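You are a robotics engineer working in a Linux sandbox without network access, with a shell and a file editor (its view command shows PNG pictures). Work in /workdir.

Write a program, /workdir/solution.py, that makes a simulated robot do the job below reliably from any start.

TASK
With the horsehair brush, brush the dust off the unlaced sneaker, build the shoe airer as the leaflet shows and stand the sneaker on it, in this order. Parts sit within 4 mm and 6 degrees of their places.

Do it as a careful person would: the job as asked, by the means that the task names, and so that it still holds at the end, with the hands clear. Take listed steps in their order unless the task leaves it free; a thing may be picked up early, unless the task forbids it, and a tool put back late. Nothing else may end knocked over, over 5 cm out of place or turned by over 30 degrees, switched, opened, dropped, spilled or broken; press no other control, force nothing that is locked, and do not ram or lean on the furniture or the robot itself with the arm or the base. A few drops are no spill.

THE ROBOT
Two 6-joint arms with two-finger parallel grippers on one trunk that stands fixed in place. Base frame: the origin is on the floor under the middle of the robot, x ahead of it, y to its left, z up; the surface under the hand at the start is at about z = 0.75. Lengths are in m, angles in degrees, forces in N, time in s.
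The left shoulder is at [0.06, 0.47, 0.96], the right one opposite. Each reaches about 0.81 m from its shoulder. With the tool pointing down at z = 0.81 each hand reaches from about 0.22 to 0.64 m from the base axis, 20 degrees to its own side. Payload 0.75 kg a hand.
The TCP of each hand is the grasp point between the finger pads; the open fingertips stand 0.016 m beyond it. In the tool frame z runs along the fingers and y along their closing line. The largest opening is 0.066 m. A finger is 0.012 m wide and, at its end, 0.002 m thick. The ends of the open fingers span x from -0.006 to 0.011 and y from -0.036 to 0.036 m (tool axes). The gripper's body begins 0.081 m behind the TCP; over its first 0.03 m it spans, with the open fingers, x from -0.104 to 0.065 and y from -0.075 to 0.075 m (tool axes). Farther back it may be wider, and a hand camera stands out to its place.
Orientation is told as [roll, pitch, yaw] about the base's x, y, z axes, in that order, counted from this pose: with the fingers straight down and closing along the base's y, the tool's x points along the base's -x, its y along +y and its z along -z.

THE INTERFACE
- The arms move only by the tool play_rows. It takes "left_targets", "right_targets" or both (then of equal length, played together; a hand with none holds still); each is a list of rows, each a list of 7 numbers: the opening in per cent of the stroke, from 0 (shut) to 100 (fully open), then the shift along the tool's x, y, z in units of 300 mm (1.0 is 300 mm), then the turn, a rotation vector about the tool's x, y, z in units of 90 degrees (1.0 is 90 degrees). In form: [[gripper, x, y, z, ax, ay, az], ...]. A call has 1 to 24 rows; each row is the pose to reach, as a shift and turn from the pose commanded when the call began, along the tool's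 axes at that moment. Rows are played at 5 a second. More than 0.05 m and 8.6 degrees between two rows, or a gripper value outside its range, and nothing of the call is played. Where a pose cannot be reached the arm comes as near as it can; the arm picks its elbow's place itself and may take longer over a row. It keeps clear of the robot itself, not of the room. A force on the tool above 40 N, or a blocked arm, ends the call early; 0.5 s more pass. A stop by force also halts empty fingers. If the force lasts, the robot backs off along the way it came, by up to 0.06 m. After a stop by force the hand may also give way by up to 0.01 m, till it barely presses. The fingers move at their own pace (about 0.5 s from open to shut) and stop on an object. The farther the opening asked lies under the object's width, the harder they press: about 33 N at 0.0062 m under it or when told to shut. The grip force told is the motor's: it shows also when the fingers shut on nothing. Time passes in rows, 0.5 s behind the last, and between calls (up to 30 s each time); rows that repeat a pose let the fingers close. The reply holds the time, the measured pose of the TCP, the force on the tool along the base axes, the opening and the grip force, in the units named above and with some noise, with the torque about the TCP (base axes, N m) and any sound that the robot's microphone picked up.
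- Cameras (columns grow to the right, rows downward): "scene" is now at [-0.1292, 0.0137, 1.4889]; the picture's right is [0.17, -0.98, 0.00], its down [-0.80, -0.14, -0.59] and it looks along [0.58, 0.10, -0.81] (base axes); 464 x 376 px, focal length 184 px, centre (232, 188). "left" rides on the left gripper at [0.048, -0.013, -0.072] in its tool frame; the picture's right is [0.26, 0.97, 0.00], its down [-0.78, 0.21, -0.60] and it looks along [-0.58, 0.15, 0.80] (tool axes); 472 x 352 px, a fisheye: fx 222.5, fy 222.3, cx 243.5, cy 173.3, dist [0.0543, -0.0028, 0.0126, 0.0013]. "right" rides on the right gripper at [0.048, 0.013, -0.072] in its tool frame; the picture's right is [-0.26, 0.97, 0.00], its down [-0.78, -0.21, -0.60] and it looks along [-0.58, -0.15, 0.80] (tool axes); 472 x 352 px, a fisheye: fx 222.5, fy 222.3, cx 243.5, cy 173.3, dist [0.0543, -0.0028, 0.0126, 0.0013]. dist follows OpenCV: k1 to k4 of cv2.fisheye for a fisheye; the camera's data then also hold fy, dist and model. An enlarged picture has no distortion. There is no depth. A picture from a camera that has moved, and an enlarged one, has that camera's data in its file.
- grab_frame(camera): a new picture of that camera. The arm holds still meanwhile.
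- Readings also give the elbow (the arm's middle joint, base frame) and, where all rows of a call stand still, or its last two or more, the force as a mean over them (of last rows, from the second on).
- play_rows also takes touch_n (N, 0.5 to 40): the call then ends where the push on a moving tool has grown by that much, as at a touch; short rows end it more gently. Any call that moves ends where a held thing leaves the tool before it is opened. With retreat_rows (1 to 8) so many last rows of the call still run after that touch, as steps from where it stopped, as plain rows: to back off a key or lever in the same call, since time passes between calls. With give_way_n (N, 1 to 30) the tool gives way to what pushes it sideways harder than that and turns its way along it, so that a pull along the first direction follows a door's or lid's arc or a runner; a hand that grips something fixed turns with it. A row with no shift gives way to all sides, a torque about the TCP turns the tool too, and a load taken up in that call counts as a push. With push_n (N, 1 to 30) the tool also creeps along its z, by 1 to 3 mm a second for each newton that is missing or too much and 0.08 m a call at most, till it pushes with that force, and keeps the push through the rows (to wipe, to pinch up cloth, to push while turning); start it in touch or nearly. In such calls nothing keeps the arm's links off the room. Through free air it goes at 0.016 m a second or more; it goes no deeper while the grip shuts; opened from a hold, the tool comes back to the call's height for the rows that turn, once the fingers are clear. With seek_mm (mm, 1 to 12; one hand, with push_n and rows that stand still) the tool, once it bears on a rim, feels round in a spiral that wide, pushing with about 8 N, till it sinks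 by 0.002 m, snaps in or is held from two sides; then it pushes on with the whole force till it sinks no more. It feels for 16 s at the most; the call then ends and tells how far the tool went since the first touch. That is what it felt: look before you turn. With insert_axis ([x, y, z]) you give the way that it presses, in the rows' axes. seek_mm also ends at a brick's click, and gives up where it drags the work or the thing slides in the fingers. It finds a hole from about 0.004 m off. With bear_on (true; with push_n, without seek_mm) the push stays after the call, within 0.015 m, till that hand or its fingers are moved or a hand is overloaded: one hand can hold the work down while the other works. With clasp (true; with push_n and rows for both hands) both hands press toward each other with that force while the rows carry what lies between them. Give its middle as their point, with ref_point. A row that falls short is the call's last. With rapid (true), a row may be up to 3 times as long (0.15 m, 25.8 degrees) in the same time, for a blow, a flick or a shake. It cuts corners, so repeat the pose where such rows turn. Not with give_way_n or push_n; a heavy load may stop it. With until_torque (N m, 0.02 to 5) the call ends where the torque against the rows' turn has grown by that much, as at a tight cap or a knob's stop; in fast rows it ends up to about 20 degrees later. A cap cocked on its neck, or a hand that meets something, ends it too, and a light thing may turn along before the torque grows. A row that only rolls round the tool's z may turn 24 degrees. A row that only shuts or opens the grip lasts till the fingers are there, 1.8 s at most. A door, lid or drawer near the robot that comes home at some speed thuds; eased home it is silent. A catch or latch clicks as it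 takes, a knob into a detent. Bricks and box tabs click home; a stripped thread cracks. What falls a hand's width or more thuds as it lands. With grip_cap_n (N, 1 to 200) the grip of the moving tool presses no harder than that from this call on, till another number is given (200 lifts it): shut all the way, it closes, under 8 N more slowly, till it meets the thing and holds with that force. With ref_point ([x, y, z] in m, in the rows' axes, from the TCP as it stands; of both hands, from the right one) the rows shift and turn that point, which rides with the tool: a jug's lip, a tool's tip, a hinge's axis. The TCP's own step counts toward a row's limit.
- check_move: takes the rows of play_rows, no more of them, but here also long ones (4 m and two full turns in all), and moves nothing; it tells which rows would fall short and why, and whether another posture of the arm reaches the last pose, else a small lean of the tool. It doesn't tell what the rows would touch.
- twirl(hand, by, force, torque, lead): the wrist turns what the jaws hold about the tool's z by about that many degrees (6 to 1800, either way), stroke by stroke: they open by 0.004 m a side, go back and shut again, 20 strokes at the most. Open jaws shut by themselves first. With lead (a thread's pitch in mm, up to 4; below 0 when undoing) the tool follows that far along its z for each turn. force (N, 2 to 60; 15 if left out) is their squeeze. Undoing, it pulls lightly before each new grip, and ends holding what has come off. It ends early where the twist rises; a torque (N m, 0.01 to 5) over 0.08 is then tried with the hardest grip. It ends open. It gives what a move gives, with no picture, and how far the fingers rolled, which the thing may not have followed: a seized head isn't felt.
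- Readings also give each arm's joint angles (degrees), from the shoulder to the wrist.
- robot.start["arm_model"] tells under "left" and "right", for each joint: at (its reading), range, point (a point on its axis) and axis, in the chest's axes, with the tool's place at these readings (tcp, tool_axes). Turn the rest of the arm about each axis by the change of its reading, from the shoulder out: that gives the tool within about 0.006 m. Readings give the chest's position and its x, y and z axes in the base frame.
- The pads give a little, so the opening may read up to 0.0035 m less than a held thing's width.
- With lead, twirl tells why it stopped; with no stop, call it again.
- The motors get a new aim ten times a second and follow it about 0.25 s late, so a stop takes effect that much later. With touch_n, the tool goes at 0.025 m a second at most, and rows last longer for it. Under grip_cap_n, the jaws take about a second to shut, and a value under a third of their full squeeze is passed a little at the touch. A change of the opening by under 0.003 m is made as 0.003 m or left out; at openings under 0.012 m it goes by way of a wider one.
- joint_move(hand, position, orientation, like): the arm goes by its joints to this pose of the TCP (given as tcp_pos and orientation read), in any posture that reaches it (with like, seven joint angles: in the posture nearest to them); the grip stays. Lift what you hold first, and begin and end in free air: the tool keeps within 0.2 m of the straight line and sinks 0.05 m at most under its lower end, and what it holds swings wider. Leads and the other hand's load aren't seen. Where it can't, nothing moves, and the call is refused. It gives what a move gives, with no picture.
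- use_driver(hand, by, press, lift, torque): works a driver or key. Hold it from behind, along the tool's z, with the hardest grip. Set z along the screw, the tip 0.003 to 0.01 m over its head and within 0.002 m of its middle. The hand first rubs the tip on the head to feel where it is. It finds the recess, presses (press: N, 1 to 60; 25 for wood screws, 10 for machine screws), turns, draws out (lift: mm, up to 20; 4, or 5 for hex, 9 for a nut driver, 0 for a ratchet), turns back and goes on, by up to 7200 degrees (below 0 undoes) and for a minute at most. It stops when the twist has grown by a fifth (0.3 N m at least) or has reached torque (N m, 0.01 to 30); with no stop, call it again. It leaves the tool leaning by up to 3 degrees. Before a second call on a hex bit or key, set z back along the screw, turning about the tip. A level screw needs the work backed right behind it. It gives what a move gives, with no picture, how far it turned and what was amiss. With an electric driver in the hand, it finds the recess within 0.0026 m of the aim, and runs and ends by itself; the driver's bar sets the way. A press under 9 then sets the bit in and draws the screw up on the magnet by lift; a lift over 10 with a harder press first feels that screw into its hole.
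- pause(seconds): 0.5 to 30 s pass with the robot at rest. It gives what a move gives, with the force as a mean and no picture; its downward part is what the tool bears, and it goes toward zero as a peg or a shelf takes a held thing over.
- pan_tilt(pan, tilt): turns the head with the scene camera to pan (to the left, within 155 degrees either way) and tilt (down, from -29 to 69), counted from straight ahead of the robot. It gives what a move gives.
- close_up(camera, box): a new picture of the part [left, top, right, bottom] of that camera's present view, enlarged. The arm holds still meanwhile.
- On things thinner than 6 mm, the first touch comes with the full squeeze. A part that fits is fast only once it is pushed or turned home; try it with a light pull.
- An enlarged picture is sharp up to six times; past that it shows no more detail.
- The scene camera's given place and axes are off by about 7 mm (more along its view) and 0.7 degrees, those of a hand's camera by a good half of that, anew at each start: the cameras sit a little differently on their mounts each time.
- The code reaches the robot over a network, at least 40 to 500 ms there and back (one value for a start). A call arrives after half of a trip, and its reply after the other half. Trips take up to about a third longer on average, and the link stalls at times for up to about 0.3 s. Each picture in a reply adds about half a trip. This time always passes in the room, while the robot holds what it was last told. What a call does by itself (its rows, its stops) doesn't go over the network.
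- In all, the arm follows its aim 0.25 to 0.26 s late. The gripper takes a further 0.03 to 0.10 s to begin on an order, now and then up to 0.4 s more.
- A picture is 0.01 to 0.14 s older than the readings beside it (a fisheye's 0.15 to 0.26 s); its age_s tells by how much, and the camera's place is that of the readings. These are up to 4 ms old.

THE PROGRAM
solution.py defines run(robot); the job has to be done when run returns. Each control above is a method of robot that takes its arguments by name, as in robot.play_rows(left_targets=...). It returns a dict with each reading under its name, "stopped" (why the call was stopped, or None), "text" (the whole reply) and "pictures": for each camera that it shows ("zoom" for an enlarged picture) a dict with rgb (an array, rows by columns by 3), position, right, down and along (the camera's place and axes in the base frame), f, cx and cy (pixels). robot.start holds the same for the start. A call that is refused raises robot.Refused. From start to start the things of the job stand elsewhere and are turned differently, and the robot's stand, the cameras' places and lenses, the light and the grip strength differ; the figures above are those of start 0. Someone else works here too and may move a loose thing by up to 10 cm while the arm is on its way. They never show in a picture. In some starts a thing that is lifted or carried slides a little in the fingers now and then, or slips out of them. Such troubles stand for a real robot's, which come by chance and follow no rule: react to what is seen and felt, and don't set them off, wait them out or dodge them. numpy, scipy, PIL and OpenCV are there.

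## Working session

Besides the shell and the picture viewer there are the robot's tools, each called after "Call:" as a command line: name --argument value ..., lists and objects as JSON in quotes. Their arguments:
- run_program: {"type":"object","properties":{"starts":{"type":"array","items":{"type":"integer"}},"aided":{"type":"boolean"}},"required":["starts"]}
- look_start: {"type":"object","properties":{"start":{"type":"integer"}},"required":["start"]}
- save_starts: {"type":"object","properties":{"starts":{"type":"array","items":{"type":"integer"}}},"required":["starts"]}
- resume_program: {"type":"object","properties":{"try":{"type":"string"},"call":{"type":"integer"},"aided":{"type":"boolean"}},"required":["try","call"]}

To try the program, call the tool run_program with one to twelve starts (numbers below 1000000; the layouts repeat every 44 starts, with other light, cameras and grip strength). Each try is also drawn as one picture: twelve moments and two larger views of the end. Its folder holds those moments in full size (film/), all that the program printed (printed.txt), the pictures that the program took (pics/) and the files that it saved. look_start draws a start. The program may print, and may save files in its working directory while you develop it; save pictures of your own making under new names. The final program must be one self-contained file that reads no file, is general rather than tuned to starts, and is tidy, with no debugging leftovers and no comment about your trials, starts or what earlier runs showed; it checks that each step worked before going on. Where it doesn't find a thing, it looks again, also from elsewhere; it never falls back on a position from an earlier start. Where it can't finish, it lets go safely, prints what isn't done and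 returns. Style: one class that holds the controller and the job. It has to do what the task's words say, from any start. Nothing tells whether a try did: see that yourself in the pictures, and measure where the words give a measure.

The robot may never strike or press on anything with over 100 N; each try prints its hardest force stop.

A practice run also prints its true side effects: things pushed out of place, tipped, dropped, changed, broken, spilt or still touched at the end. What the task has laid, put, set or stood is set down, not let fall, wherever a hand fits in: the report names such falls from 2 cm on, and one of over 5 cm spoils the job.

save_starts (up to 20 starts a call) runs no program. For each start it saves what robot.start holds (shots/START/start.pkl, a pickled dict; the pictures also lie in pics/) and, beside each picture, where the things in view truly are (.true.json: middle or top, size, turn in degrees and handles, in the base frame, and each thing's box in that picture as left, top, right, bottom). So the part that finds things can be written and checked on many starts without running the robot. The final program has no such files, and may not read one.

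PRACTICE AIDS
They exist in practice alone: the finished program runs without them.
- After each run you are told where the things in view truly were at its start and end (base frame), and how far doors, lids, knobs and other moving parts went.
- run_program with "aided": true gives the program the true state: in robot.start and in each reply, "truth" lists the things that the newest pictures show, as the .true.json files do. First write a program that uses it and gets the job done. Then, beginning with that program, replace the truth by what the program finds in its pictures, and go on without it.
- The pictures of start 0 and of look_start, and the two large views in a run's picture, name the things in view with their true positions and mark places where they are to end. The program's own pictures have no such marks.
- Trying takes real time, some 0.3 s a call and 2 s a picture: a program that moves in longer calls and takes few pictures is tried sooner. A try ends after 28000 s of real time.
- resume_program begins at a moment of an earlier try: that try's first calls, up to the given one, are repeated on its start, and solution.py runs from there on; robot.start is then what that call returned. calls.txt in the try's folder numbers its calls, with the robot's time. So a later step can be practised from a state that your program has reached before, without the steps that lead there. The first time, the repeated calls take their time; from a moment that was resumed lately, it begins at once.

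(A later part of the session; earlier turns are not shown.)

```bash
cd /workdir; for r in 223 231 229; do echo == $r; grep -E "CLEAN|TROUBLE|PICK|RELEASED|STOP" runs/029_start$r/dev.txt | cut -c1-175 | sed 's/  */ /g' | grep -v -E "(PICK|RELEASED) (slat|side|heel)"; done
```

```text
== 223
#36 PICK brush right cost 1.6 grasp [-40. 0. 37. 9. -0. 180.] lean 0 t=85
#41 TROUBLE RuntimeError('the brush is not where it was') watch<pick<pick<carry<bring<brush_sneaker t=95
#55 PICK brush right cost 2.1 grasp [ -43. 0. 36. 5. -0. -180.] lean 8 t=102
#66 PICK sneaker left cost 13.1 grasp [-65. 35. 79. 9. -9. 8.] lean 0 t=131
#84 CLEAN 0 gain 0.027 [27.] [64] holds [-0. -0. -3. -2. -0. -1.] [-1. -0. -1. -2. 1. 1.] t=194
#93 CLEAN 1 gain 0.040 [40.] [63] holds [-2. 0. -1. -1. -0. -1.] [-2. -1. -1. -1. -1. -0.] t=221
#102 CLEAN 2 gain 0.031 [31.] [64] holds [-2. 0. -2. -1. -1. -0.] [-1. -1. -1. -0. -4. 0.] t=252
#111 CLEAN 3 gain 0.029 [29.] [63] holds [-2. 0. -2. -1. -1. -0.] [-1. -1. -1. 0. -4. 0.] t=278
#120 CLEAN 4 gain 0.030 [30.] [64] holds [-1. 0. -3. -2. -0. -0.] [-1. -1. -1. 1. -4. -0.] t=306
#135 CLEAN 5 gain 0.036 [ 8. 28.] [34 31] holds [-1. 0. -3. -2. -1. -0.] [-4. -0. 1. 2. 15. 0.] t=351
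#144 CLEAN 6 gain 0.040 [40.] [34] holds [ 1. 0. -4. -2. -0. -0.] [-4. -0. 1. 2. 14. 0.] t=388
#154 CLEAN 7 gain 0.043 [43.] [38] holds [-0. 0. -3. -3. -0. -1.] [-4. -0. 1. 2. 14. 0.] t=419
#164 CLEAN 8 gain 0.038 [38.] [37] holds [-2. 0. -4. -6. -1. 0.] [-4. -0. 1. 2. 14. 0.] t=454
#179 CLEAN 9 gain 0.046 [ 9. 37.] [64 64] holds [-1. 0. -4. -3. -0. -0.] [-4. -0. 1. 3. 13. 0.] t=503
#200 CLEAN 10 gain 0.036 [18. 18. 0.] [62 62 63] holds [-1. 0. -4. -4. 0. -1.] [-3. 0. 1. 4. 12. 0.] t=568
#221 CLEAN 11 gain 0.030 [13. 17. -0.] [49 51 51] holds [-0. 0. -5. -2. 1. -1.] [-2. -0. 1. 4. 7. 1.] t=629
#230 CLEAN 12 gain 0.030 [30.] [58] holds [-0. 0. -4. -3. 0. -1.] [-2. -0. 1. 5. 6. 1.] t=657
#257 CLEAN 13 gain 0.041 [12. 6. 11. 13.] [54 55 56 56] holds [ 0. 0. -4. -3. 2. -1.] [ 0. 0. 2. 2. 3. -1.] t=742
#266 CLEAN 14 gain 0.027 [27.] [63] holds [-1. -0. -4. -4. 6. 0.] [ 0. 0. 2. 0. 3. -1.] t=765
#275 CLEAN 15 gain 0.045 [45.] [64] holds [-1. -0. -4. -3. 9. -0.] [ 0. 0. 2. 1. 4. -1.] t=787
#285 RELEASED sneaker off [ 0.6 3.5 0. 0. 0. -0.1] misplaced [0.7 3.8 0. ] TRUE(222 223 814 y-75 t0) err(3.1 -2.4 -1.5) t=806
#286 PICK sneaker left cost 15.3 grasp [-65. -35. 79. -9. -9. -8.] lean 0 t=806
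#325 CLEAN 16 gain 0.000 [nan nan nan nan] [0 0 0 0] holds [-4. -0. -7. -1. 4. 1.] [ 6. 0. 1. -2. -0. -2.] t=941
#354 CLEAN 17 gain 0.000 [nan nan nan nan] [0 0 0 0] holds [-4. -0. -8. -1. 6. 1.] [ 5. 1. 3. -3. -1. -2.] t=1055
#364 TROUBLE RuntimeError('the brush has shifted in the fingers') watch_load<watch_load<rest_brush<rub<rub<clean<clean<brush_sneaker t=1089
#374 RELEASED sneaker off [ 1.1 1.3 0. -0. 0. 0.6] misplaced [1.7 2.7 0. ] TRUE(224 222 814 y-74 t0) err(2.7 -2.1 -1.5) t=1110
#383 RELEASED brush off [ 4.8 -2.6 0. 0. 0. -1.8] misplaced [5.5 4.3 0. ] TRUE(-2 -65 781 y-92 t0) err(-1.1 0.2 -0.2) t=1135
#395 PICK brush right cost 1.4 grasp [ -43. 0. 36. 5. -0. -180.] lean 0 t=1135
#399 TROUBLE RuntimeError('the brush is not where it was') watch<pick<pick<carry<bring<brush_sneaker t=1150
#412 PICK brush right cost 1.5 grasp [ -46. 0. 36. 19. -0. -179.] lean 0 t=1156
#422 PICK sneaker left cost 17.3 grasp [-65. -35. 79. -9. -9. -8.] lean 0 t=1180
#445 CLEAN 18 gain 0.012 [18. -5.] [17 17] holds [-4. -2. -8. -1. 4. 1.] [-1. 0. -2. 3. -1. 0.] t=1260
#476 CLEAN 19 gain 0.000 [nan nan nan nan] [0 0 0 0] holds [-5. -2. -8. -1. 4. 0.] [ 0. -0. -2. 5. -3. 1.] t=1358
#512 CLEAN 20 gain 0.000 [17. nan nan nan] [1 0 0 0] holds [-4. -2. -8. -1. 5. 1.] [-8. 0. 0. 9. 8. -0.] t=1480
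#539 CLEAN 21 gain 0.000 [ nan -13. 4. 15.] [0 3 3 1] holds [-4. -1. -8. -1. 5. 1.] [-8. 0. 0. 9. 4. -0.] t=1578
#554 CLEAN 22 gain 0.025 [ 4. 21.] [7 6] holds [-5. -1. -8. -1. 6. 1.] [-8. 0. 0. 10. 3. -0.] t=1629
#581 CLEAN 23 gain 0.008 [-1. 7. 1. 1.] [34 32 39 36] holds [-3. -1. -8. -2. 4. 0.] [-3. 1. 9. -2. 39. -5.] t=1716
#581 TROUBLE RuntimeError('the brush or the sneaker has turned in the fingers') clean<clean<brush_sneaker t=1716
#591 RELEASED sneaker off [ 0.5 3.4 0. 0. -0. 0.4] misplaced [0.9 4.4 0. ] TRUE(227 222 814 y-74 t0) err(3.1 -1.7 -1.4) t=1737
#601 RELEASED brush off [-37.1 13.2 0. 0. 0. -16.4] misplaced [44.8 29.1 0. ] TRUE(10 98 787 y-104 t6) err(3.9 -1.0 -6.2) t=1761
#613 PICK brush right cost 5.9 grasp [44. 0. 36. 0. 6. 0.] lean -16 t=1761
#624 PICK sneaker left cost 19.2 grasp [-65. -35. 79. -9. -9. -8.] lean 0 t=1788
#659 CLEAN 24 gain 0.000 [ 3. -2. -0. 2.] [2 2 3 3] holds [-2. -0. -3. -1. 2. 2.] [ 1. -0. 2. -3. 6. -1.] t=1902
#680 CLEAN 25 gain 0.018 [ 3. 15. 0.] [43 39 40] holds [-2. -0. -5. 2. 8. -1.] [ 1. -0. 1. -3. 5. -1.] t=1972
#707 CLEAN 26 gain 0.034 [ 8. 9. 15. 1.] [63 63 63 63] holds [-5. -0. -2. 4. 14. -2.] [ 1. -0. 1. -3. 3. -1.] t=2072
#722 CLEAN 27 gain 0.021 [18. 4.] [64 64] holds [-4. -0. -0. 1. 14. 1.] [ 1. -1. 2. -1. 6. 2.] t=2124
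#732 RELEASED sneaker off [1.4 1.9 0. 0. 0. 0.1] misplaced [1.5 2.1 0. ] TRUE(191 220 814 y-90 t0) err(2.6 -1.0 -1.5) t=2150
#745 RELEASED brush off [-2.3 3. 0. 0. 0. -0.5] misplaced [2.5 3.4 0. ] TRUE(4 -58 781 y-91 t0) err(-1.4 0.3 -0.2) t=2181
#745 PICK brush right cost 1.4 grasp [ -4. 0. 36. 0. -0. 180.] lean 0 t=2181
#766 RELEASED brush off [-4.1 0.9 0. -0. 0. 0.6] misplaced [4.4 1.5 0. ] TRUE(175 -89 771 y-72 t0) err(-1.0 -0.6 0.1) t=2218
#952 PICK sneaker left cost 8.4 grasp [-78. 36. 78. 8. 1. 8.] lean 0 t=2502
#969 RELEASED sneaker off [ 3.7 2.2 0. 0. 0. -0.3] misplaced [4. 2.9 0. ] TRUE(2 -25 894 y-90 t8) err(0.5 -2.3 -2.9) t=2540
== 231
#36 PICK brush left cost 9.5 grasp [ -7. 0. 36. 16. -0. -179.] lean 0 t=83
#57 RELEASED brush off [ 0.1 -1.1 0. 0. 0. 0.2] misplaced [0.2 1.3 0. ] TRUE(1 -60 781 y90 t0) err(-0.5 0.1 -0.2) t=124
#57 PICK brush right cost 2.7 grasp [ -46. 0. 36. 19. -0. -179.] lean 0 t=124
#67 PICK sneaker left cost 13.4 grasp [-65. 35. 79. 9. -9. 8.] lean 0 t=143
#85 CLEAN 0 gain 0.026 [26.] [64] holds [-3. 0. 1. -1. 1. -1.] [ 0. -0. -2. 2. 0. 0.] t=209
#94 CLEAN 1 gain 0.043 [43.] [63] holds [-2. 0. 0. -1. 1. -2.] [ 0. -0. -2. 3. 0. 0.] t=234
#103 CLEAN 2 gain 0.033 [33.] [64] holds [-2. 0. 1. -1. 1. -1.] [ 0. -0. -2. 3. 0. 1.] t=259
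#124 CLEAN 3 gain 0.030 [13. 16. 1.] [62 62 62] holds [-2. 0. 1. -1. 2. -1.] [ 0. -0. -2. 3. 0. 1.] t=322
#133 CLEAN 4 gain 0.030 [30.] [64] holds [-2. 0. -0. -2. 1. -1.] [-0. -0. -2. 4. 0. 1.] t=354
#160 CLEAN 5 gain 0.041 [13. 10. 18. 1.] [29 28 27 26] holds [-2. 0. -0. -2. 1. -1.] [ 1. -0. -2. 4. 1. 1.] t=448
#187 CLEAN 6 gain 0.043 [19. 8. 15. 1.] [36 36 35 36] holds [-1. 1. -0. -2. 1. -1.] [ 1. 0. -2. 4. 1. 0.] t=533
#197 CLEAN 7 gain 0.054 [54.] [44] holds [-2. 1. -0. -2. 1. -1.] [ 1. 0. -2. 3. 1. 0.] t=562
#207 CLEAN 8 gain 0.063 [63.] [39] holds [-1. 1. -0. -2. 2. -1.] [ 1. 0. -2. 3. 1. 0.] t=593
#216 CLEAN 9 gain 0.053 [53.] [64] holds [-2. 0. -1. -2. 2. -1.] [ 1. 0. -2. 4. 0. 0.] t=619
#237 CLEAN 10 gain 0.027 [12. 16. -1.] [63 63 63] holds [-2. 0. -2. -6. 4. -1.] [ 1. 0. -2. 4. 0. 0.] t=677
#246 CLEAN 11 gain 0.025 [25.] [47] holds [-2. 0. -2. -3. 4. -1.] [ 1. 0. -2. 3. 1. 0.] t=699
#255 CLEAN 12 gain 0.028 [28.] [58] holds [-1. 0. -2. -3. 4. -1.] [ 1. 0. -2. 3. 0. 0.] t=724
#264 CLEAN 13 gain 0.044 [44.] [61] holds [-2. 0. -3. -2. 4. -1.] [ 1. 0. -2. 3. 0. 0.] t=745
#291 CLEAN 14 gain -0.003 [ 0. -0. -1. -2.] [63 63 63 63] holds [-2. 0. -2. -5. 8. 1.] [ 2. 0. -2. 4. 0. 0.] t=819
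#300 CLEAN 15 gain 0.037 [37.] [64] holds [-2. 0. -2. -4. 11. 1.] [ 2. 0. -2. 4. 1. 0.] t=839
#310 RELEASED sneaker off [ 0.5 1.4 0. 0. 0. -0.3] misplaced [0.8 2.1 0. ] TRUE(220 221 814 y-75 t0) err(3.7 -2.1 -1.5) t=860
#311 PICK sneaker left cost 15.5 grasp [-65. -35. 79. -9. -9. -8.] lean 0 t=860
#329 CLEAN 16 gain 0.046 [46.] [63] holds [-2. -0. -1. -2. 2. 2.] [ 2. 0. -2. 4. 0. 0.] t=929
#338 CLEAN 17 gain 0.048 [48.] [13] holds [-2. -0. -1. -2. 1. 1.] [ 2. 0. -2. 4. 0. 1.] t=959
#359 CLEAN 18 gain 0.030 [15. 15. -0.] [34 35 34] holds [-2. -0. -2. -1. 2. 1.] [ 2. 0. -2. 4. -0. 0.] t=1041
#369 CLEAN 19 gain 0.038 [38.] [56] holds [-1. -0. -3. -1. 2. 2.] [ 2. 0. -2. 4. -0. 0.] t=1068
#386 CLEAN 20 gain 0.054 [ 6. 48.] [44 43] holds [-2. -0. -2. -1. 2. 1.] [ 2. 0. -2. 4. -0. 1.] t=1138
#395 CLEAN 21 gain 0.028 [28.] [64] holds [-0. -0. -2. -1. 3. 2.] [ 2. 0. -2. 4. -0. 1.] t=1182
#405 CLEAN 22 gain 0.034 [34.] [42] holds [-2. 0. 0. -1. 1. 2.] [ 2. 0. -2. 4. -1. 1.] t=1240
#432 CLEAN 23 gain -0.005 [-2. -0. 0. -3.] [16 18 17 16] holds [-5. -1. -1. -1. 3. 2.] [ 2. 0. -2. 4. -1. 1.] t=1322
#459 CLEAN 24 gain 0.001 [ 8. -5. -4. 2.] [ 7 12 13 15] holds [-4. -1. -4. -1. 6. 2.] [ 2. 0. -3. 4. -1. 1.] t=1414
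#480 CLEAN 25 gain 0.020 [ 8. 12. -0.] [43 44 45] holds [-4. -1. -4. -0. 8. 1.] [ 2. 0. -2. 4. -1. 1.] t=1476
#489 CLEAN 26 gain 0.035 [35.] [62] holds [-5. -1. -2. -0. 12. 1.] [ 2. 0. -3. 4. -2. 1.] t=1503
#504 CLEAN 27 gain 0.041 [18. 23.] [64 64] holds [-2. -2. -1. 2. 21. -1.] [ 2. 0. -3. 4. -2. 1.] t=1556
#514 RELEASED sneaker off [ 0.6 1.1 0. 0. 0. -0.7] misplaced [1.3 2.8 0. ] TRUE(190 220 814 y-91 t0) err(3.8 -1.4 -1.5) t=1584
#527 RELEASED brush off [ 2. -3.4 0. 0. 0. 0.1] misplaced [2. 3.5 0. ] TRUE(3 -58 781 y90 t0) err(-0.2 -0.1 -0.2) t=1622
#527 PICK brush left cost 3.1 grasp [ -7. 0. 36. 16. -0. -179.] lean 0 t=1622
#548 RELEASED brush off [ 2.2 0.9 0. 0. 0. -0.4] misplaced [2.3 1.2 0. ] TRUE(171 -131 771 y-88 t0) err(-1.2 -1.8 -0.1) t=1661
#746 PICK sneaker left cost 8.9 grasp [-78. 36. 78. 8. 1. 8.] lean 0 t=1978
#763 RELEASED sneaker off [ 2.9 4.9 0. -0. -0. -0.5] misplaced [3.3 6. 0. ] TRUE(5 -27 894 y-91 t8) err(0.1 0.5 -3.0) t=2024
== 229
#36 PICK brush right cost 2.1 grasp [-40. 0. 37. 9. -0. 180.] lean 8 t=76
#47 PICK sneaker left cost 33.9 grasp [-78. 36. 78. 8. 1. 8.] lean -21 t=97
#66 RELEASED sneaker off [-0.7 -2.8 0. 0. 0. -1.6] misplaced [2.2 6.5 0. ] TRUE(216 222 814 y-77 t0) err(0.8 0.1 -1.5) t=137
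#66 PICK sneaker left cost 13.2 grasp [-65. 35. 79. 9. -9. 8.] lean 0 t=137
#84 CLEAN 0 gain 0.029 [29.] [64] holds [-4. -0. -6. -1. 0. -1.] [-5. -1. -3. -2. -0. -0.] t=196
#93 CLEAN 1 gain 0.056 [56.] [63] holds [-5. -0. -6. -1. 1. -0.] [-5. -1. -3. -4. -0. 0.] t=220
#102 CLEAN 2 gain 0.038 [38.] [62] holds [-6. 0. -4. -0. 1. 1.] [-5. -1. -3. -4. -0. 0.] t=246
#111 CLEAN 3 gain 0.021 [21.] [63] holds [-6. 0. -5. -1. -0. 0.] [-5. -1. -4. -4. -0. 1.] t=269
#120 CLEAN 4 gain 0.031 [31.] [64] holds [-5. 0. -5. -1. 0. 0.] [-4. -0. -6. -1. -1. 1.] t=298
#129 CLEAN 5 gain 0.040 [40.] [29] holds [-5. 0. -5. -2. 0. 0.] [-4. -0. -6. -1. -1. 1.] t=320
#138 CLEAN 6 gain 0.041 [41.] [37] holds [-5. 0. -6. -0. 0. 0.] [-4. -0. -6. -1. -1. 1.] t=346
#148 CLEAN 7 gain 0.040 [40.] [42] holds [-5. 0. -5. -2. 0. -0.] [-4. -0. -6. -0. -2. 1.] t=372
#158 CLEAN 8 gain 0.020 [20.] [38] holds [-5. 0. -6. -1. 0. 0.] [-4. -0. -7. 0. -2. 1.] t=404
#167 CLEAN 9 gain 0.023 [23.] [64] holds [-5. 0. -5. -1. -0. 0.] [-4. -0. -7. 1. -2. 0.] t=427
#188 CLEAN 10 gain 0.030 [17. 14. -0.] [62 62 62] holds [-6. 0. -7. -5. 1. -0.] [-3. 0. -8. 2. -3. 0.] t=484
#209 CLEAN 11 gain 0.030 [13. 16. 0.] [47 46 46] holds [-4. 0. -8. -1. 2. -0.] [-3. 0. -8. 2. -4. -0.] t=538
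#230 CLEAN 12 gain 0.031 [17. 14. -0.] [58 58 58] holds [-5. 0. -7. -2. 2. -0.] [-3. 0. -8. 3. -5. -0.] t=598
#239 CLEAN 13 gain 0.057 [57.] [62] holds [-5. 0. -7. -1. 2. 0.] [-2. 0. -8. 3. -5. -0.] t=619
#248 CLEAN 14 gain 0.033 [33.] [64] holds [-6. 0. -7. -3. 4. 1.] [-2. 0. -8. 3. -6. -0.] t=639
#257 CLEAN 15 gain 0.051 [51.] [64] holds [-8. -0. -7. -2. 6. 1.] [-2. 0. -8. 3. -6. -0.] t=658
#267 RELEASED sneaker off [2.7 0.8 0. 0. 0. 0.8] misplaced [3.5 2.8 0. ] TRUE(220 219 814 y-74 t0) err(1.1 0.6 -1.5) t=676
#268 PICK sneaker left cost 15.3 grasp [-65. -35. 79. -9. -9. -8.] lean 0 t=676
#286 CLEAN 16 gain 0.047 [47.] [63] holds [-3. -0. -4. -3. 2. 1.] [-2. 0. -9. 3. -6. -0.] t=737
#295 CLEAN 17 gain 0.054 [54.] [18] holds [-2. -0. -4. -3. 2. 2.] [-2. 0. -9. 3. -7. -0.] t=769
#304 CLEAN 18 gain 0.024 [24.] [42] holds [-2. -0. -4. -4. 2. 2.] [-2. 0. -9. 3. -7. -0.] t=810
#314 CLEAN 19 gain 0.042 [42.] [52] holds [-2. -0. -5. -3. 2. 2.] [-2. 1. -9. 4. -7. -0.] t=850
#324 CLEAN 20 gain 0.033 [33.] [46] holds [-2. -1. -4. -2. 2. 2.] [-2. 1. -9. 4. -7. -0.] t=893
#333 CLEAN 21 gain 0.036 [36.] [64] holds [-2. -0. -4. -3. 2. 2.] [-2. 1. -9. 4. -8. -0.] t=935
#343 CLEAN 22 gain 0.023 [23.] [9] holds [-3. -0. -4. -2. 5. 2.] [ -2. 1. -10. 5. -8. -0.] t=987
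#370 CLEAN 23 gain -0.003 [-1. 3. 0. -5.] [30 30 27 27] holds [-5. 0. -3. -2. 10. 2.] [ -1. 1. -10. 5. -8. -0.] t=1062
#397 CLEAN 24 gain 0.000 [3. 4. 0. 1.] [3 2 3 4] holds [-4. -0. -4. -1. 14. 0.] [ -0. 1. -10. 5. -9. -0.] t=1160
#424 CLEAN 25 gain 0.016 [4. 2. 5. 4.] [38 39 37 36] holds [-4. 0. -4. -0. 14. -0.] [ 0. 1. -11. 5. -10. 0.] t=1244
#439 CLEAN 26 gain 0.009 [9. 0.] [62 62] holds [-5. -0. -3. -0. 14. 0.] [ 0. 1. -11. 5. -10. 0.] t=1287
#460 CLEAN 27 gain 0.021 [13. 4. 4.] [64 64 64] holds [-5. -0. -2. -0. 16. -0.] [ -0. 1. -11. 5. -10. 0.] t=1360
#470 RELEASED sneaker off [ 0.8 0.8 0. 0. 0. -0.9] misplaced [1.7 2.9 0. ] TRUE(190 221 814 y-91 t0) err(0.8 0.1 -1.5) t=1386
#473 TROUBLE RuntimeError('the brush has shifted in the fingers') watch_load<watch_load<put<put<carry<bring<return_brush t=1392
#473 TROUBLE in recover RuntimeError('no free way for the right hand') travel<let_go<recover
#473 TROUBLE in recover RuntimeError('no free way for the right hand') travel<let_go<recover
#473 TROUBLE in recover RuntimeError('no free way for the right hand') travel<let_go<recover
#473 TROUBLE in recover RuntimeError('no free way for the right hand') travel<let_go<recover
#473 TROUBLE in recover RuntimeError('no free way for the right hand') travel<let_go<recover
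#473 TROUBLE in recover RuntimeError('no free way for the right hand') travel<let_go<recover
#473 TROUBLE in recover RuntimeError('no free way for the right hand') travel<let_go<recover
#473 TROUBLE in recover RuntimeError('no free way for the right hand') travel<let_go<recover
#473 TROUBLE in recover RuntimeError('no free way for the right hand') travel<let_go<recover
#473 TROUBLE in recover RuntimeError('no free way for the right hand') travel<let_go<recover
#473 TROUBLE in recover RuntimeError('no free way for the right hand') travel<let_go<recover
```

```bash
cd /workdir; cut -c1-200 runs/029_start237/dev.txt | sed 's/  */ /g' | sed -n '12,75p'
```

```text
#25 m foot OK 449/526 s0.83 (402 87 756.0 y0.2) TRUE(0 0 765 y-90 t0) err(0.0 0.0 0.0) tool[ 0.5 3.1 -0.2 0.6 -0.5 0.9] 0.6s
#27 m foot OK 238/250 s0.85 (402 87 756.0 y0.2) TRUE(0 0 765 y-90 t0) err(0.0 0.0 0.0) tool[-0.2 0.6 -0.7 0.1 0.1 0. ] 0.4s
#30 m foot OK 395/428 s0.86 (402 87 756.0 y0.2) TRUE(0 0 765 y-90 t0) err(0.0 0.0 0.0) tool[-10.7 0.1 2.4 0.1 0.7 2.5] 0.6s
#32 m foot OK 555/593 s0.78 (402 87 756.0 y0.2) TRUE(0 0 765 y-90 t0) err(0.0 0.0 0.0) tool[ 0.7 -0.9 -0. -0.1 -0.2 -0.3] 0.5s
#34 m foot OK 242/258 s0.89 (402 87 756.0 y0.2) TRUE(0 0 765 y-90 t0) err(0.0 0.0 0.0) tool[ 0.8 0.3 0.3 -0.1 -0.1 -0. ] 0.3s
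#35 CHECKPOINT brush_sneaker
#36 m brush OK 112/136 s0.80 (574 -14 750.0 y-86.3) TRUE(172 -102 771 y-86 t0) err(0.1 0.8 -0.2) brush[ 0.1 0.1 0. 0. 0. -0.2] 0.2s
#36 PICK brush left cost 16.5 grasp [-32. 0. 38. 0. -40. 0.] lean 22 t=86
#38 m brush OK 31/31 s1.00 (574 -14 750.0 y-86.3) TRUE(172 -102 771 y-86 t0) err(0.2 1.1 -0.2) tool[-0.2 1. -1.3 0.1 -0. -0.1] brush[ 0.1 0.3 0. 0. -0. -0. ] 0.1s
#40 m brush OK 51/76 s0.60 (575 -15 750.1 y-85.9) TRUE(172 -102 771 y-86 t0) err(0.6 0.2 -0.1) tool[-0.6 0.2 -0.8 0.1 -0. 0. ] brush[ 0.4 -0.9 0.1 -0. 0. 0.4] 0.2s
#43 picked w=43.7
#43 PUT brush left (0 -60 4.0 y-90.0)
#46 m brush BAD 66/206 680/804 s0.25 (403 28 797.8 y-89.7) TRUE(-5 -61 814 y-90 t22) err(5.9 2.5 4.6) tool[0. 0. 0. 0. 0. 0.] [0. 0. 0. 0. 0. 0.] foot[0. 0. 0. 0. 0. 0.] 0.5s
#46 m brush BAD 99/208 673/800 s0.31 (403 28 797.8 y-89.7) TRUE(-5 -61 814 y-90 t22) err(5.9 2.5 4.6) tool[0. 0. 0. 0. 0. 0.] [0. 0. 0. 0. 0. 0.] foot[0. 0. 0. 0. 0. 0.] 0.9s
#46 m brush BAD 37/192 685/817 s0.17 (403 43 789.1 y-89.6) TRUE(-5 -61 814 y-90 t22) err(5.9 9.7 -5.4) tool[0. 0. 0. 0. 0. 0.] [0. 0. 0. 0. 0. 0.] foot[0. 0. 0. 0. 0. 0.] 0.9s
#46 m brush BAD 29/197 675/803 s0.12 (403 18 810.8 y-89.7) TRUE(-5 -61 814 y-90 t22) err(5.9 -0.9 16.4) tool[0. 0. 0. 0. 0. 0.] [0. 0. 0. 0. 0. 0.] foot[0. 0. 0. 0. 0. 0.] 0.9s
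#46 m brush BAD 35/170 680/867 s0.29 (403 59 785.8 y-89.6) TRUE(-5 -61 814 y-90 t22) err(5.8 19.9 -12.3) tool[0. 0. 0. 0. 0. 0.] [0. 0. 0. 0. 0. 0.] foot[0. 0. 0. 0. 0. 0.] 1.3s
#46 m brush BAD 34/211 675/810 s0.22 (403 13 826.7 y-89.8) TRUE(-5 -61 814 y-90 t22) err(5.9 -0.0 28.7) tool[0. 0. 0. 0. 0. 0.] [0. 0. 0. 0. 0. 0.] foot[0. 0. 0. 0. 0. 0.] 0.8s
#46 m brush BAD 66/206 680/804 s0.25 (403 28 797.8 y-89.7) TRUE(-5 -61 814 y-90 t22) err(5.9 2.5 4.6) tool[0. 0. 0. 0. 0. 0.] [0. 0. 0. 0. 0. 0.] foot[0. 0. 0. 0. 0. 0.] 0.4s
#46 TROUBLE RuntimeError('the brush has shifted in the fingers') watch_load<watch_load<put<put<carry<bring<brush_sneaker t=104
#46 CHECKPOINT t1
#46 RECOVER
#46 PUT brush left (172 -102 -5.9 y-86.1)
#49 m brush BAD 57/172 s0.33 (587 -15 808.6 y-85.8) TRUE(173 -103 823 y-86 t0) err(3.9 0.7 4.9) tool[0. 0. 0. 0. 0. 0.] [0. 0. 0. 0. 0. 0.] 0.3s
#49 m brush BAD 84/181 s0.29 (587 -15 808.6 y-85.8) TRUE(173 -103 823 y-86 t0) err(3.9 0.7 4.9) tool[0. 0. 0. 0. 0. 0.] [0. 0. 0. 0. 0. 0.] 0.5s
#49 m brush BAD 39/117 s0.17 (589 -1 800.4 y-78.1) TRUE(173 -103 823 y-86 t0) err(7.1 8.1 -4.4) tool[0. 0. 0. 0. 0. 0.] [0. 0. 0. 0. 0. 0.] 0.6s
#49 m brush BAD 71/175 s0.22 (583 -26 820.8 y-93.5) TRUE(173 -103 823 y-86 t0) err(-0.2 -2.9 15.9) tool[0. 0. 0. 0. 0. 0.] [0. 0. 0. 0. 0. 0.] 0.6s
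#49 m brush BAD 35/151 s0.16 (589 16 797.2 y-68.5) TRUE(173 -103 823 y-86 t0) err(8.9 18.4 -10.9) tool[0. 0. 0. 0. 0. 0.] [0. 0. 0. 0. 0. 0.] 0.5s
#49 m brush BAD 49/187 s0.18 (577 -31 835.6 y-103.3) TRUE(173 -103 823 y-86 t0) err(-4.9 -2.3 27.3) tool[0. 0. 0. 0. 0. 0.] [0. 0. 0. 0. 0. 0.] 0.5s
#49 m brush BAD 57/172 s0.33 (587 -15 808.6 y-85.8) TRUE(173 -103 823 y-86 t0) err(3.9 0.7 4.9) tool[0. 0. 0. 0. 0. 0.] [0. 0. 0. 0. 0. 0.] 0.3s
#55 m brush OK 111/136 s0.81 (574 -15 750.1 y-86.5) TRUE(172 -103 771 y-86 t0) err(-0.1 0.9 -0.1) brush[-0.6 -0.3 0. -0. 0. -0.6] 0.2s
#55 RELEASED brush off [ 0.3 -0.7 -0. 0. 0. -0.6] misplaced [0.5 1.2 0. ] TRUE(172 -103 771 y-86 t0) err(-0.1 0.9 -0.1) t=134
#56 m foot OK 879/967 s0.91 (402 87 756.0 y0.2) foot[-0. 0. 0. 0. 0. 0.] 0.3s
#57 m side OK 141/174 s0.80 (351 362 756.0 y0.2) TRUE(-50 275 794 y-90 t0) err(-0.6 0.1 0.9) side[-0. -0. 0. 0. 0. 0.] 0.2s
#58 m side OK 131/168 s0.78 (451 362 756.0 y0.2) TRUE(50 275 794 y-90 t0) err(-0.5 0.4 0.9) side[-0.1 -0.1 0. 0. 0. 0. ] 0.4s
#59 m slat OK 73/73 s1.00 (403 -126 756.0 y0.3) TRUE(0 -213 763 y-90 t0) err(0.8 -0.1 0.4) slat[0.1 0. 0. 0. 0. 0. ] 0.2s
#60 m slat OK 71/71 s1.00 (403 -212 756.0 y0.3) TRUE(0 -299 763 y-90 t0) err(1.2 -0.1 0.4) slat[-0. 0.1 0. 0. 0. -0. ] 0.2s
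#61 m slat OK 71/73 s0.86 (403 -169 756.0 y0.1) TRUE(0 -256 763 y-90 t0) err(1.0 -0.1 0.4) slat[ 0.1 -0. 0. 0. 0. -0. ] 0.2s
#62 m slat OK 70/71 s0.99 (403 -255 756.0 y0.3) TRUE(0 -342 763 y-90 t0) err(1.3 -0.1 0.4) slat[-0.3 -0. 0. 0. 0. -0. ] 0.1s
#63 m slat OK 72/73 s0.93 (403 -83 756.0 y0.3) TRUE(0 -170 763 y-90 t0) err(0.7 0.0 0.4) slat[ 0. 0. 0. 0. 0. -0.] 0.3s
#64 m heel stop OK 84/90 s0.93 (404 -299 756.0 y0.1) TRUE(0 -385 777 y-90 t0) err(1.8 -0.5 -0.1) heel stop[ 0.1 -0.1 0. 0. 0. 0. ] 0.1s
#65 m brush OK 116/136 s0.84 (574 -15 750.1 y-86.6) TRUE(172 -103 771 y-86 t0) err(0.1 0.9 -0.1) brush[ 0.1 0. -0. -0. 0. -0.1] 0.2s
#66 m sneaker OK 208/343 s0.50 (639 275 750.0 y90.1) TRUE(236 185 814 y89 t0) err(0.8 1.9 -1.5) sneaker[-0.3 -0.5 0. 0. 0. 0.1] 0.2s
#67 m brush OK 109/136 s0.79 (574 -15 750.1 y-86.6) TRUE(172 -103 771 y-86 t0) err(0.0 0.9 -0.1) brush[-0. 0. 0. 0. -0. 0.] 0.1s
#67 PICK brush left cost 18.5 grasp [ -39. 0. 32. 62. -0. -169.] lean 22 t=134
#69 m brush OK 64/78 s0.76 (576 -15 750.1 y-86.5) TRUE(172 -103 771 y-86 t0) err(2.0 0.7 -0.1) tool[0.3 1.5 0. 0.5 0.1 0.2] brush[ 1.9 -0.2 -0. -0. 0.1 0.1] 0.2s
#71 m brush OK 72/87 s0.80 (575 -15 750.1 y-86.6) TRUE(172 -103 771 y-86 t0) err(1.1 0.9 -0.1) tool[ 0.5 0.5 -0.1 0. 0. 0. ] brush[-0.8 0.2 0. 0.1 -0. -0.2] 0.2s
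#73 TROUBLE RuntimeError('the fingers met something beside the brush') pick<pick<carry<bring<brush_sneaker t=155
#73 CHECKPOINT t2
#73 RECOVER
#76 m foot OK 881/967 s0.90 (402 87 756.0 y0.2) foot[-0. -0. 0. 0. 0. -0.] 0.3s
#77 m side OK 137/174 s0.77 (351 362 756.0 y0.2) TRUE(-50 275 794 y-90 t0) err(-0.6 0.1 0.9) side[-0. -0. 0. 0. 0. 0.] 0.2s
#78 m side OK 135/168 s0.78 (451 362 756.0 y0.2) TRUE(50 275 794 y-90 t0) err(-0.5 0.4 0.9) side[ 0. -0. 0. 0. 0. 0.] 0.2s
#79 m slat OK 73/73 s1.00 (403 -126 756.0 y0.3) TRUE(0 -213 763 y-90 t0) err(0.8 -0.1 0.4) slat[0.1 0. 0. 0. 0. 0. ] 0.2s
#80 m slat OK 71/71 s1.00 (403 -212 756.0 y0.3) TRUE(0 -299 763 y-90 t0) err(1.2 -0.1 0.4) slat[ 0. -0. 0. 0. 0. 0.] 0.2s
#81 m slat OK 71/73 s0.86 (403 -169 756.0 y0.1) TRUE(0 -256 763 y-90 t0) err(1.0 -0.1 0.4) slat[ 0.1 0. 0. 0. 0. -0. ] 0.2s
#82 m slat OK 70/71 s0.99 (403 -255 756.0 y0.3) TRUE(0 -342 763 y-90 t0) err(1.4 -0.1 0.4) slat[ 0.1 -0. 0. 0. 0. -0. ] 0.2s
#83 m slat OK 72/73 s0.93 (403 -83 756.0 y0.3) TRUE(0 -170 763 y-90 t0) err(0.7 0.0 0.4) slat[-0.1 -0. 0. 0. 0. -0. ] 0.3s
#84 m heel stop OK 82/90 s0.91 (404 -298 756.0 y0.1) TRUE(0 -385 777 y-90 t0) err(1.8 -0.4 -0.1) heel stop[0.1 0.1 0. 0. 0. 0. ] 0.1s
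#85 m brush BAD 11/136 s0.09 (575 -15 750.1 y-86.6) TRUE(155 -108 770 y-102 t86) err(18.1 5.9 0.9) brush[0. 0. 0. 0. 0. 0.] 0.2s
#85 m brush BAD 17/134 s0.16 (575 -15 750.1 y-86.6) TRUE(155 -108 770 y-102 t86) err(18.1 5.9 0.9) brush[0. 0. 0. 0. 0. 0.] 0.5s
#85 FIND brush
#86 FOUND (538 -18 750.0 y-101.6)TRUE(155 -108 770 y-102 t86) err(-18.9 3.5 0.8)
#87 m sneaker OK 202/343 s0.49 (639 276 750.0 y90.0) TRUE(236 185 814 y89 t0) err(0.8 2.1 -1.5) sneaker[ 0. 0.1 0. 0. 0. -0.1] 0.2s
```

```bash
cd /workdir; f() { awk -v a=$2 -v b=$3 '{n=substr($1,2)+0; if(n>=a&&n<=b)print}' runs/$1/dev.txt | cut -c1-190 | sed 's/  */ /g' | grep -v "tool\[0. 0. 0. 0. 0. 0.\] \[0. 0. 0. 0. 0. 0.\] foot" ; }; f 029_start223 38 41; f 029_start223 57 61;  f 029_start223 355 364 | grep brush; f 029_start223 397 399; f 029_start223 556 601 | grep -E "brush|off pl"; f 029_start229 458 473 | grep -E "brush" | head -12; grep -h -A3 "PICK brush" runs/02[89]*/dev.txt | grep -E "PICK|picked" | cut -c1-100 | sed 's/  */ /g' | grep -A1 -v "lean 0" | grep -v "^--" | head -40; ls runs/029_start223/m0041* runs/029_start223/m0399* runs/029_start223/m0364* runs/029_start223/m0580* runs/029_start229/m0473*
```

```text
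#39 m brush OK 40/57 s0.50 (484 -111 750.1 y-72.5) TRUE(175 -92 771 y-72 t0) err(-0.2 -0.6 -0.1) tool[-0.2 -2. -0.5 0.3 0.3 0.1] brush[ 0.7 0.2 0.1 -0. 0. -0.2] 0.3s
#41 m brush BAD 29/63 s0.47 (484 -111 750.1 y-72.5) TRUE(175 -92 771 y-72 t0) err(-0.2 -0.6 -0.1) tool[0. 0. 0. 0. 0. 0.] brush[0. 0. 0. 0. 0. 0.] 0.3s
#41 TROUBLE RuntimeError('the brush is not where it was') watch<pick<pick<carry<bring<brush_sneaker t=95
#41 CHECKPOINT t1
#41 RECOVER
#58 m brush OK 48/57 s0.53 (484 -112 750.1 y-72.5) TRUE(175 -92 771 y-72 t0) err(-0.2 -1.4 -0.1) tool[0.9 1.2 0.8 0.3 0.2 0.1] brush[ 0.9 -0.6 0.1 0. -0. -0.1] 0.3s
#60 m brush OK 53/64 s0.53 (484 -112 750.3 y-72.4) TRUE(175 -92 771 y-72 t0) err(-0.2 -1.8 0.1) tool[-0.2 -0.3 -1.2 -0.2 0.2 0.1] brush[ 0. -0.4 0.1 0. -0. 0.1] 0.2s
#364 m brush BAD 25/56 s0.14 (235 -328 883.5 y-178.1) TRUE(-77 -311 891 y180 t21) err(1.1 0.4 13.2) tool[0. 0. 0. 0. 0. 0.] [0. 0. 0. 0. 0. 0.] 0.2s
#364 m brush BAD 27/56 s0.14 (235 -328 883.5 y-178.1) TRUE(-77 -311 891 y180 t21) err(1.1 0.4 13.2) tool[0. 0. 0. 0. 0. 0.] [0. 0. 0. 0. 0. 0.] 0.2s
#364 m brush BAD 22/45 s0.23 (223 -328 901.7 y-177.8) TRUE(-77 -311 891 y180 t21) err(-3.1 0.2 30.6) tool[0. 0. 0. 0. 0. 0.] [0. 0. 0. 0. 0. 0.] 0.3s
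#364 m brush BAD 37/57 s0.13 (252 -327 870.3 y-178.1) TRUE(-77 -311 891 y180 t21) err(11.0 0.5 -1.7) tool[0. 0. 0. 0. 0. 0.] [0. 0. 0. 0. 0. 0.] 0.3s
#364 m brush BAD 17/40 s0.77 (219 -328 922.7 y-177.1) TRUE(-77 -311 891 y180 t21) err(-1.1 0.0 48.3) tool[0. 0. 0. 0. 0. 0.] [0. 0. 0. 0. 0. 0.] 0.2s
#364 m brush BAD 38/73 s0.61 (272 -327 863.6 y-177.8) TRUE(-77 -311 891 y180 t21) err(25.4 0.6 -12.3) tool[0. 0. 0. 0. 0. 0.] [0. 0. 0. 0. 0. 0.] 0.2s
#364 m brush BAD 25/56 s0.14 (235 -328 883.5 y-178.1) TRUE(-77 -311 891 y180 t21) err(1.1 0.4 13.2) tool[0. 0. 0. 0. 0. 0.] [0. 0. 0. 0. 0. 0.] 0.2s
#364 TROUBLE RuntimeError('the brush has shifted in the fingers') watch_load<watch_load<rest_brush<rub<rub<clean<clean<brush_sneaker t=1089
#397 m brush OK 40/59 s0.41 (307 -85 760.0 y-93.0) TRUE(-2 -65 781 y-92 t0) err(-0.3 -1.5 -0.2) tool[-0.6 0.9 -0.3 0.1 0.3 0.2] brush[ 0.6 -1.6 -0. -0. 0. -0.8] 0.3s
#399 m brush BAD 45/65 s0.30 (307 -85 760.0 y-93.0) TRUE(-2 -65 781 y-92 t0) err(-0.3 -1.5 -0.2) tool[0. 0. 0. 0. 0. 0.] brush[0. 0. 0. 0. 0. 0.] 0.3s
#399 TROUBLE RuntimeError('the brush is not where it was') watch<pick<pick<carry<bring<brush_sneaker t=1150
#399 CHECKPOINT t3
#399 RECOVER
#562 m brush BAD 27/53 s0.53 (258 -331 882.9 y-178.7) TRUE(-54 -307 890 y179 t31) err(-0.2 -3.4 13.3) tool[0. 0. 0. 0. 0. 0.] [0. 0. 0. 0. 0. 0.] 0.2s
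#562 m brush OK 32/55 s0.59 (265 -333 878.4 y-179.1) TRUE(-54 -307 890 y179 t31) err(4.3 -3.7 8.2) tool[ 0.5 -0.3 0.7 0. 0. 0.2] [-1.8 0.1 1.7 2. -5.7 0.9] 0.2s
#568 m brush OK 30/54 s0.57 (264 -330 882.8 y-179.4) TRUE(-53 -304 892 y178 t35) err(2.7 -4.1 10.5) tool[ 0.3 0. -0.2 -0.1 0.1 0.1] [ 0.7 0. 0.4 0.5 -0.3 -0.1] 0.1s
#574 m brush BAD 28/55 s0.53 (265 -332 877.9 y-179.1) TRUE(-50 -306 884 y179 t39) err(0.6 -3.5 13.6) tool[0. 0. 0. 0. 0. 0.] [0. 0. 0. 0. 0. 0.] 0.1s
#574 m brush OK 30/55 s0.57 (266 -332 877.7 y-178.9) TRUE(-50 -306 884 y179 t39) err(2.2 -3.6 13.6) tool[ 0.4 -0.1 0.6 -0. 0. 0.1] [-1.7 0.1 1.4 -0.7 1.1 -0.4] 0.1s
#580 m brush BAD 24/56 s0.46 (263 -331 875.9 y-179.1) TRUE(-51 -305 880 y178 t44) err(-0.4 -4.0 15.8) tool[0. 0. 0. 0. 0. 0.] [0. 0. 0. 0. 0. 0.] 0.1s
#580 m brush BAD 26/57 s0.49 (263 -331 875.9 y-179.1) TRUE(-51 -305 880 y178 t44) err(-0.4 -4.0 15.8) tool[0. 0. 0. 0. 0. 0.] [0. 0. 0. 0. 0. 0.] 0.2s
#580 m brush BAD 27/51 s0.41 (248 -331 887.6 y-178.9) TRUE(-51 -305 880 y178 t44) err(-8.3 -4.1 27.9) tool[0. 0. 0. 0. 0. 0.] [0. 0. 0. 0. 0. 0.] 0.2s
#580 m brush BAD 41/63 s0.44 (281 -331 870.0 y-179.1) TRUE(-51 -305 880 y178 t44) err(11.1 -4.1 7.1) tool[0. 0. 0. 0. 0. 0.] [0. 0. 0. 0. 0. 0.] 0.2s
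#580 m brush OK 33/45 s0.81 (234 -325 905.0 y-175.0) TRUE(-51 -305 880 y178 t44) err(-15.2 -2.6 43.5) tool[-0.3 -0. 0.7 -0. 0. -0.1] [ 3.2 0.7 -0.9 -12.6 0.8 2.9] 0.2s
#581 TROUBLE RuntimeError('the brush or the sneaker has turned in the fingers') clean<clean<brush_sneaker t=1716
#583 off place [-0.6 -3. 40.5 -0.4 1.2 -0.4] F [0 1 0]
#585 off place [ 0.9 -3.4 20.1 -1.1 0.2 -0.4] F [1 0 0]
#587 off place [0.2 1.9 2.4 0.5 0.2 0.5] F [-4 2 10]
#591 PUT brush right (0 60 4.0 y-90.0)
#600 m brush BAD 38/165 s0.08 (310 42 760.0 y-90.4) TRUE(9 98 787 y-103 t6) err(-8.6 -38.0 -6.2) brush[0. 0. 0. 0. 0. 0.] 0.1s
#600 m brush BAD 9/158 s0.07 (310 42 760.0 y-90.4) TRUE(9 98 787 y-103 t6) err(-8.6 -38.0 -6.2) brush[0. 0. 0. 0. 0. 0.] 0.2s
#600 m brush BAD 16/165 s0.12 (310 42 760.0 y-90.4) TRUE(9 98 787 y-103 t6) err(-8.6 -38.0 -6.2) brush[0. 0. 0. 0. 0. 0.] 0.1s
#600 FIND brush
#601 RELEASED brush off [-37.1 13.2 0. 0. 0. -16.4] misplaced [44.8 29.1 0. ] TRUE(10 98 787 y-104 t6) err(3.9 -1.0 -6.2) t=1761
#459 m brush OK 35/39 s0.62 (263 -274 901.0 y-179.8) TRUE(-57 -307 921 y-179 t3) err(-0.9 1.3 0.7) tool[ 0.3 0.4 -0.3 -0.2 -0.2 -0. ] [-0. -0.1 -0. -0.3 0. 0.1] 0.1s
#470 CHECKPOINT return_brush
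#470 PUT brush right (196 -131 -5.8 y-81.2)
#473 m brush BAD 48/100 s0.17 (528 -97 795.6 y-80.5) TRUE(200 -132 813 y-80 t14) err(3.3 1.6 2.5) tool[0. 0. 0. 0. 0. 0.] [0. 0. 0. 0. 0. 0.] 0.2s
#473 m brush BAD 50/102 s0.19 (528 -97 795.6 y-80.5) TRUE(200 -132 813 y-80 t14) err(3.3 1.6 2.5) tool[0. 0. 0. 0. 0. 0.] [0. 0. 0. 0. 0. 0.] 0.2s
#473 m brush BAD 31/102 s0.19 (526 -103 810.3 y-84.5) TRUE(200 -132 813 y-80 t14) err(0.6 1.8 16.1) tool[0. 0. 0. 0. 0. 0.] [0. 0. 0. 0. 0. 0.] 0.2s
#473 m brush BAD 34/103 s0.16 (528 -85 783.8 y-76.6) TRUE(200 -132 813 y-80 t14) err(5.0 6.0 -10.4) tool[0. 0. 0. 0. 0. 0.] [0. 0. 0. 0. 0. 0.] 0.2s
#473 m brush BAD 5/58 s0.29 (523 -105 826.3 y-89.6) TRUE(200 -132 813 y-80 t14) err(-2.7 6.7 28.5) tool[0. 0. 0. 0. 0. 0.] [0. 0. 0. 0. 0. 0.] 0.2s
#473 m brush BAD 3/113 s0.12 (527 -71 776.5 y-71.7) TRUE(200 -132 813 y-80 t14) err(5.7 14.5 -21.2) tool[0. 0. 0. 0. 0. 0.] [0. 0. 0. 0. 0. 0.] 0.2s
#473 m brush BAD 48/100 s0.17 (528 -97 795.6 y-80.5) TRUE(200 -132 813 y-80 t14) err(3.3 1.6 2.5) tool[0. 0. 0. 0. 0. 0.] [0. 0. 0. 0. 0. 0.] 0.2s
#473 TROUBLE RuntimeError('the brush has shifted in the fingers') watch_load<watch_load<put<put<carry<bring<return_brush t=1392
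#473 PUT brush right (196 -131 -5.8 y-81.2)
#44 picked w=38.9
#36 PICK brush right cost 1.5 grasp [ 28. 0. 36. 0. -0. 180.] lean 0 t=76
#44 picked w=39.2
#161 PICK brush right cost 1.1 grasp [ 28. 0. 36. 0. -0. 180.] lean 0 t=400
#168 picked w=39.2
#442 PICK brush right cost 1.2 grasp [ 28. 0. 36. 0. -0. 180.] lean 0 t=1214
#449 picked w=39.2
#481 PICK brush right cost 1.3 grasp [ 28. 0. 36. 0. -0. 180.] lean 0 t=1280
#488 picked w=39.2
#36 PICK brush left cost 8.6 grasp [-14. 0. 38. 0. -20. 0.] lean 0 t=72
#44 picked w=39.0
#72 PICK brush left cost 8.6 grasp [ -7. 0. 36. 16. -0. -179.] lean 0 t=116
#79 picked w=39.0
#92 PICK brush right cost 1.9 grasp [ 34. 0. 38. 31. -0. 177.] lean 0 t=158
#99 picked w=39.0
#218 PICK brush right cost 2.1 grasp [ 34. 0. 38. 31. -0. 177.] lean 0 t=478
#225 picked w=39.0
#274 PICK brush right cost 2.0 grasp [ 34. 0. 38. 31. -0. 177.] lean 0 t=584
#281 picked w=39.0
#36 PICK brush left cost 15.6 grasp [-32. 0. 38. 0. -40. 0.] lean 22 t=72
#45 picked w=40.7
#70 PICK brush left cost 16.1 grasp [ -37. 0. 34. 47. -0. -174.] lean 22 t=117
#89 PICK brush left cost 17.6 grasp [ -39. 0. 32. 62. -0. -169.] lean 22 t=138
#97 picked w=43.7
#122 PICK brush right cost 3.7 grasp [ 34. 0. 38. 31. -0. 177.] lean 0 t=186
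#129 picked w=39.1
#36 PICK brush right cost 1.6 grasp [-40. 0. 37. 9. -0. 180.] lean 0 t=85
#55 PICK brush right cost 2.1 grasp [ -43. 0. 36. 5. -0. -180.] lean 8 t=102
#63 picked w=39.9
#395 PICK brush right cost 1.4 grasp [ -43. 0. 36. 5. -0. -180.] lean 0 t=1135
#419 picked w=38.8
#613 PICK brush right cost 5.9 grasp [44. 0. 36. 0. 6. 0.] lean -16 t=1761
#621 picked w=41.3
#745 PICK brush right cost 1.4 grasp [ -4. 0. 36. 0. -0. 180.] lean 0 t=2181
#752 picked w=38.8
#36 PICK brush right cost 2.1 grasp [-40. 0. 37. 9. -0. 180.] lean 8 t=76
#44 picked w=38.7
#36 PICK brush left cost 9.5 grasp [ -7. 0. 36. 16. -0. -179.] lean 0 t=83
#43 picked w=39.2
#57 PICK brush right cost 2.7 grasp [ -46. 0. 36. 19. -0. -179.] lean 0 t=124
runs/029_start223/m0041_9.jpg
runs/029_start223/m0364_163.jpg
runs/029_start223/m0364_164.jpg
runs/029_start223/m0364_165.jpg
runs/029_start223/m0364_166.jpg
runs/029_start223/m0364_167.jpg
runs/029_start223/m0364_168.jpg
runs/029_start223/m0364_169.jpg
runs/029_start223/m0399_195.jpg
runs/029_start223/m0580_295.jpg
runs/029_start223/m0580_296.jpg
runs/029_start223/m0580_297.jpg
runs/029_start223/m0580_298.jpg
runs/029_start223/m0580_299.jpg
runs/029_start229/m0473_183.jpg
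runs/029_start229/m0473_184.jpg
runs/029_start229/m0473_185.jpg
runs/029_start229/m0473_186.jpg
runs/029_start229/m0473_187.jpg
runs/029_start229/m0473_188.jpg
runs/029_start229/m0473_189.jpg
```

```bash
cd /workdir; cat mont.py | head -20; python3 mont.py tmp/a.png 3 0.6 runs/029_start223/m0041_9.jpg runs/029_start223/m0399_195.jpg runs/029_start223/m0364_163.jpg runs/029_start223/m0580_295.jpg runs/029_start223/m0580_299.jpg runs/029_start223/m0353*.jpg runs/029_start229/m0459*.jpg; python3 mont.py tmp/b.png 1 0.7 runs/029_start229/m0473_183.jpg
```

```text
import sys, cv2, numpy as np
# usage: mont.py out cols scale files...
out=sys.argv[1]; cols=int(sys.argv[2]); sc=float(sys.argv[3]); fs=sys.argv[4:]
import os
if os.path.exists(out): os.remove(out)
ims=[cv2.imread(f) for f in fs]
ims=[cv2.resize(i,None,fx=sc,fy=sc,interpolation=cv2.INTER_CUBIC if sc>1 else cv2.INTER_AREA) for i in ims]
h=max(i.shape[0] for i in ims); w=max(i.shape[1] for i in ims)
rows=(len(ims)+cols-1)//cols
M=np.zeros((rows*h,cols*w,3),np.uint8)
for k,i in enumerate(ims):
    r,c=divmod(k,cols); M[r*h:r*h+i.shape[0],c*w:c*w+i.shape[1]]=i
    cv2.putText(M,fs[k].split('/')[-1][:-4],(c*w+3,r*h+12),0,0.45,(0,255,255),1)
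cv2.imwrite(out,M)
```

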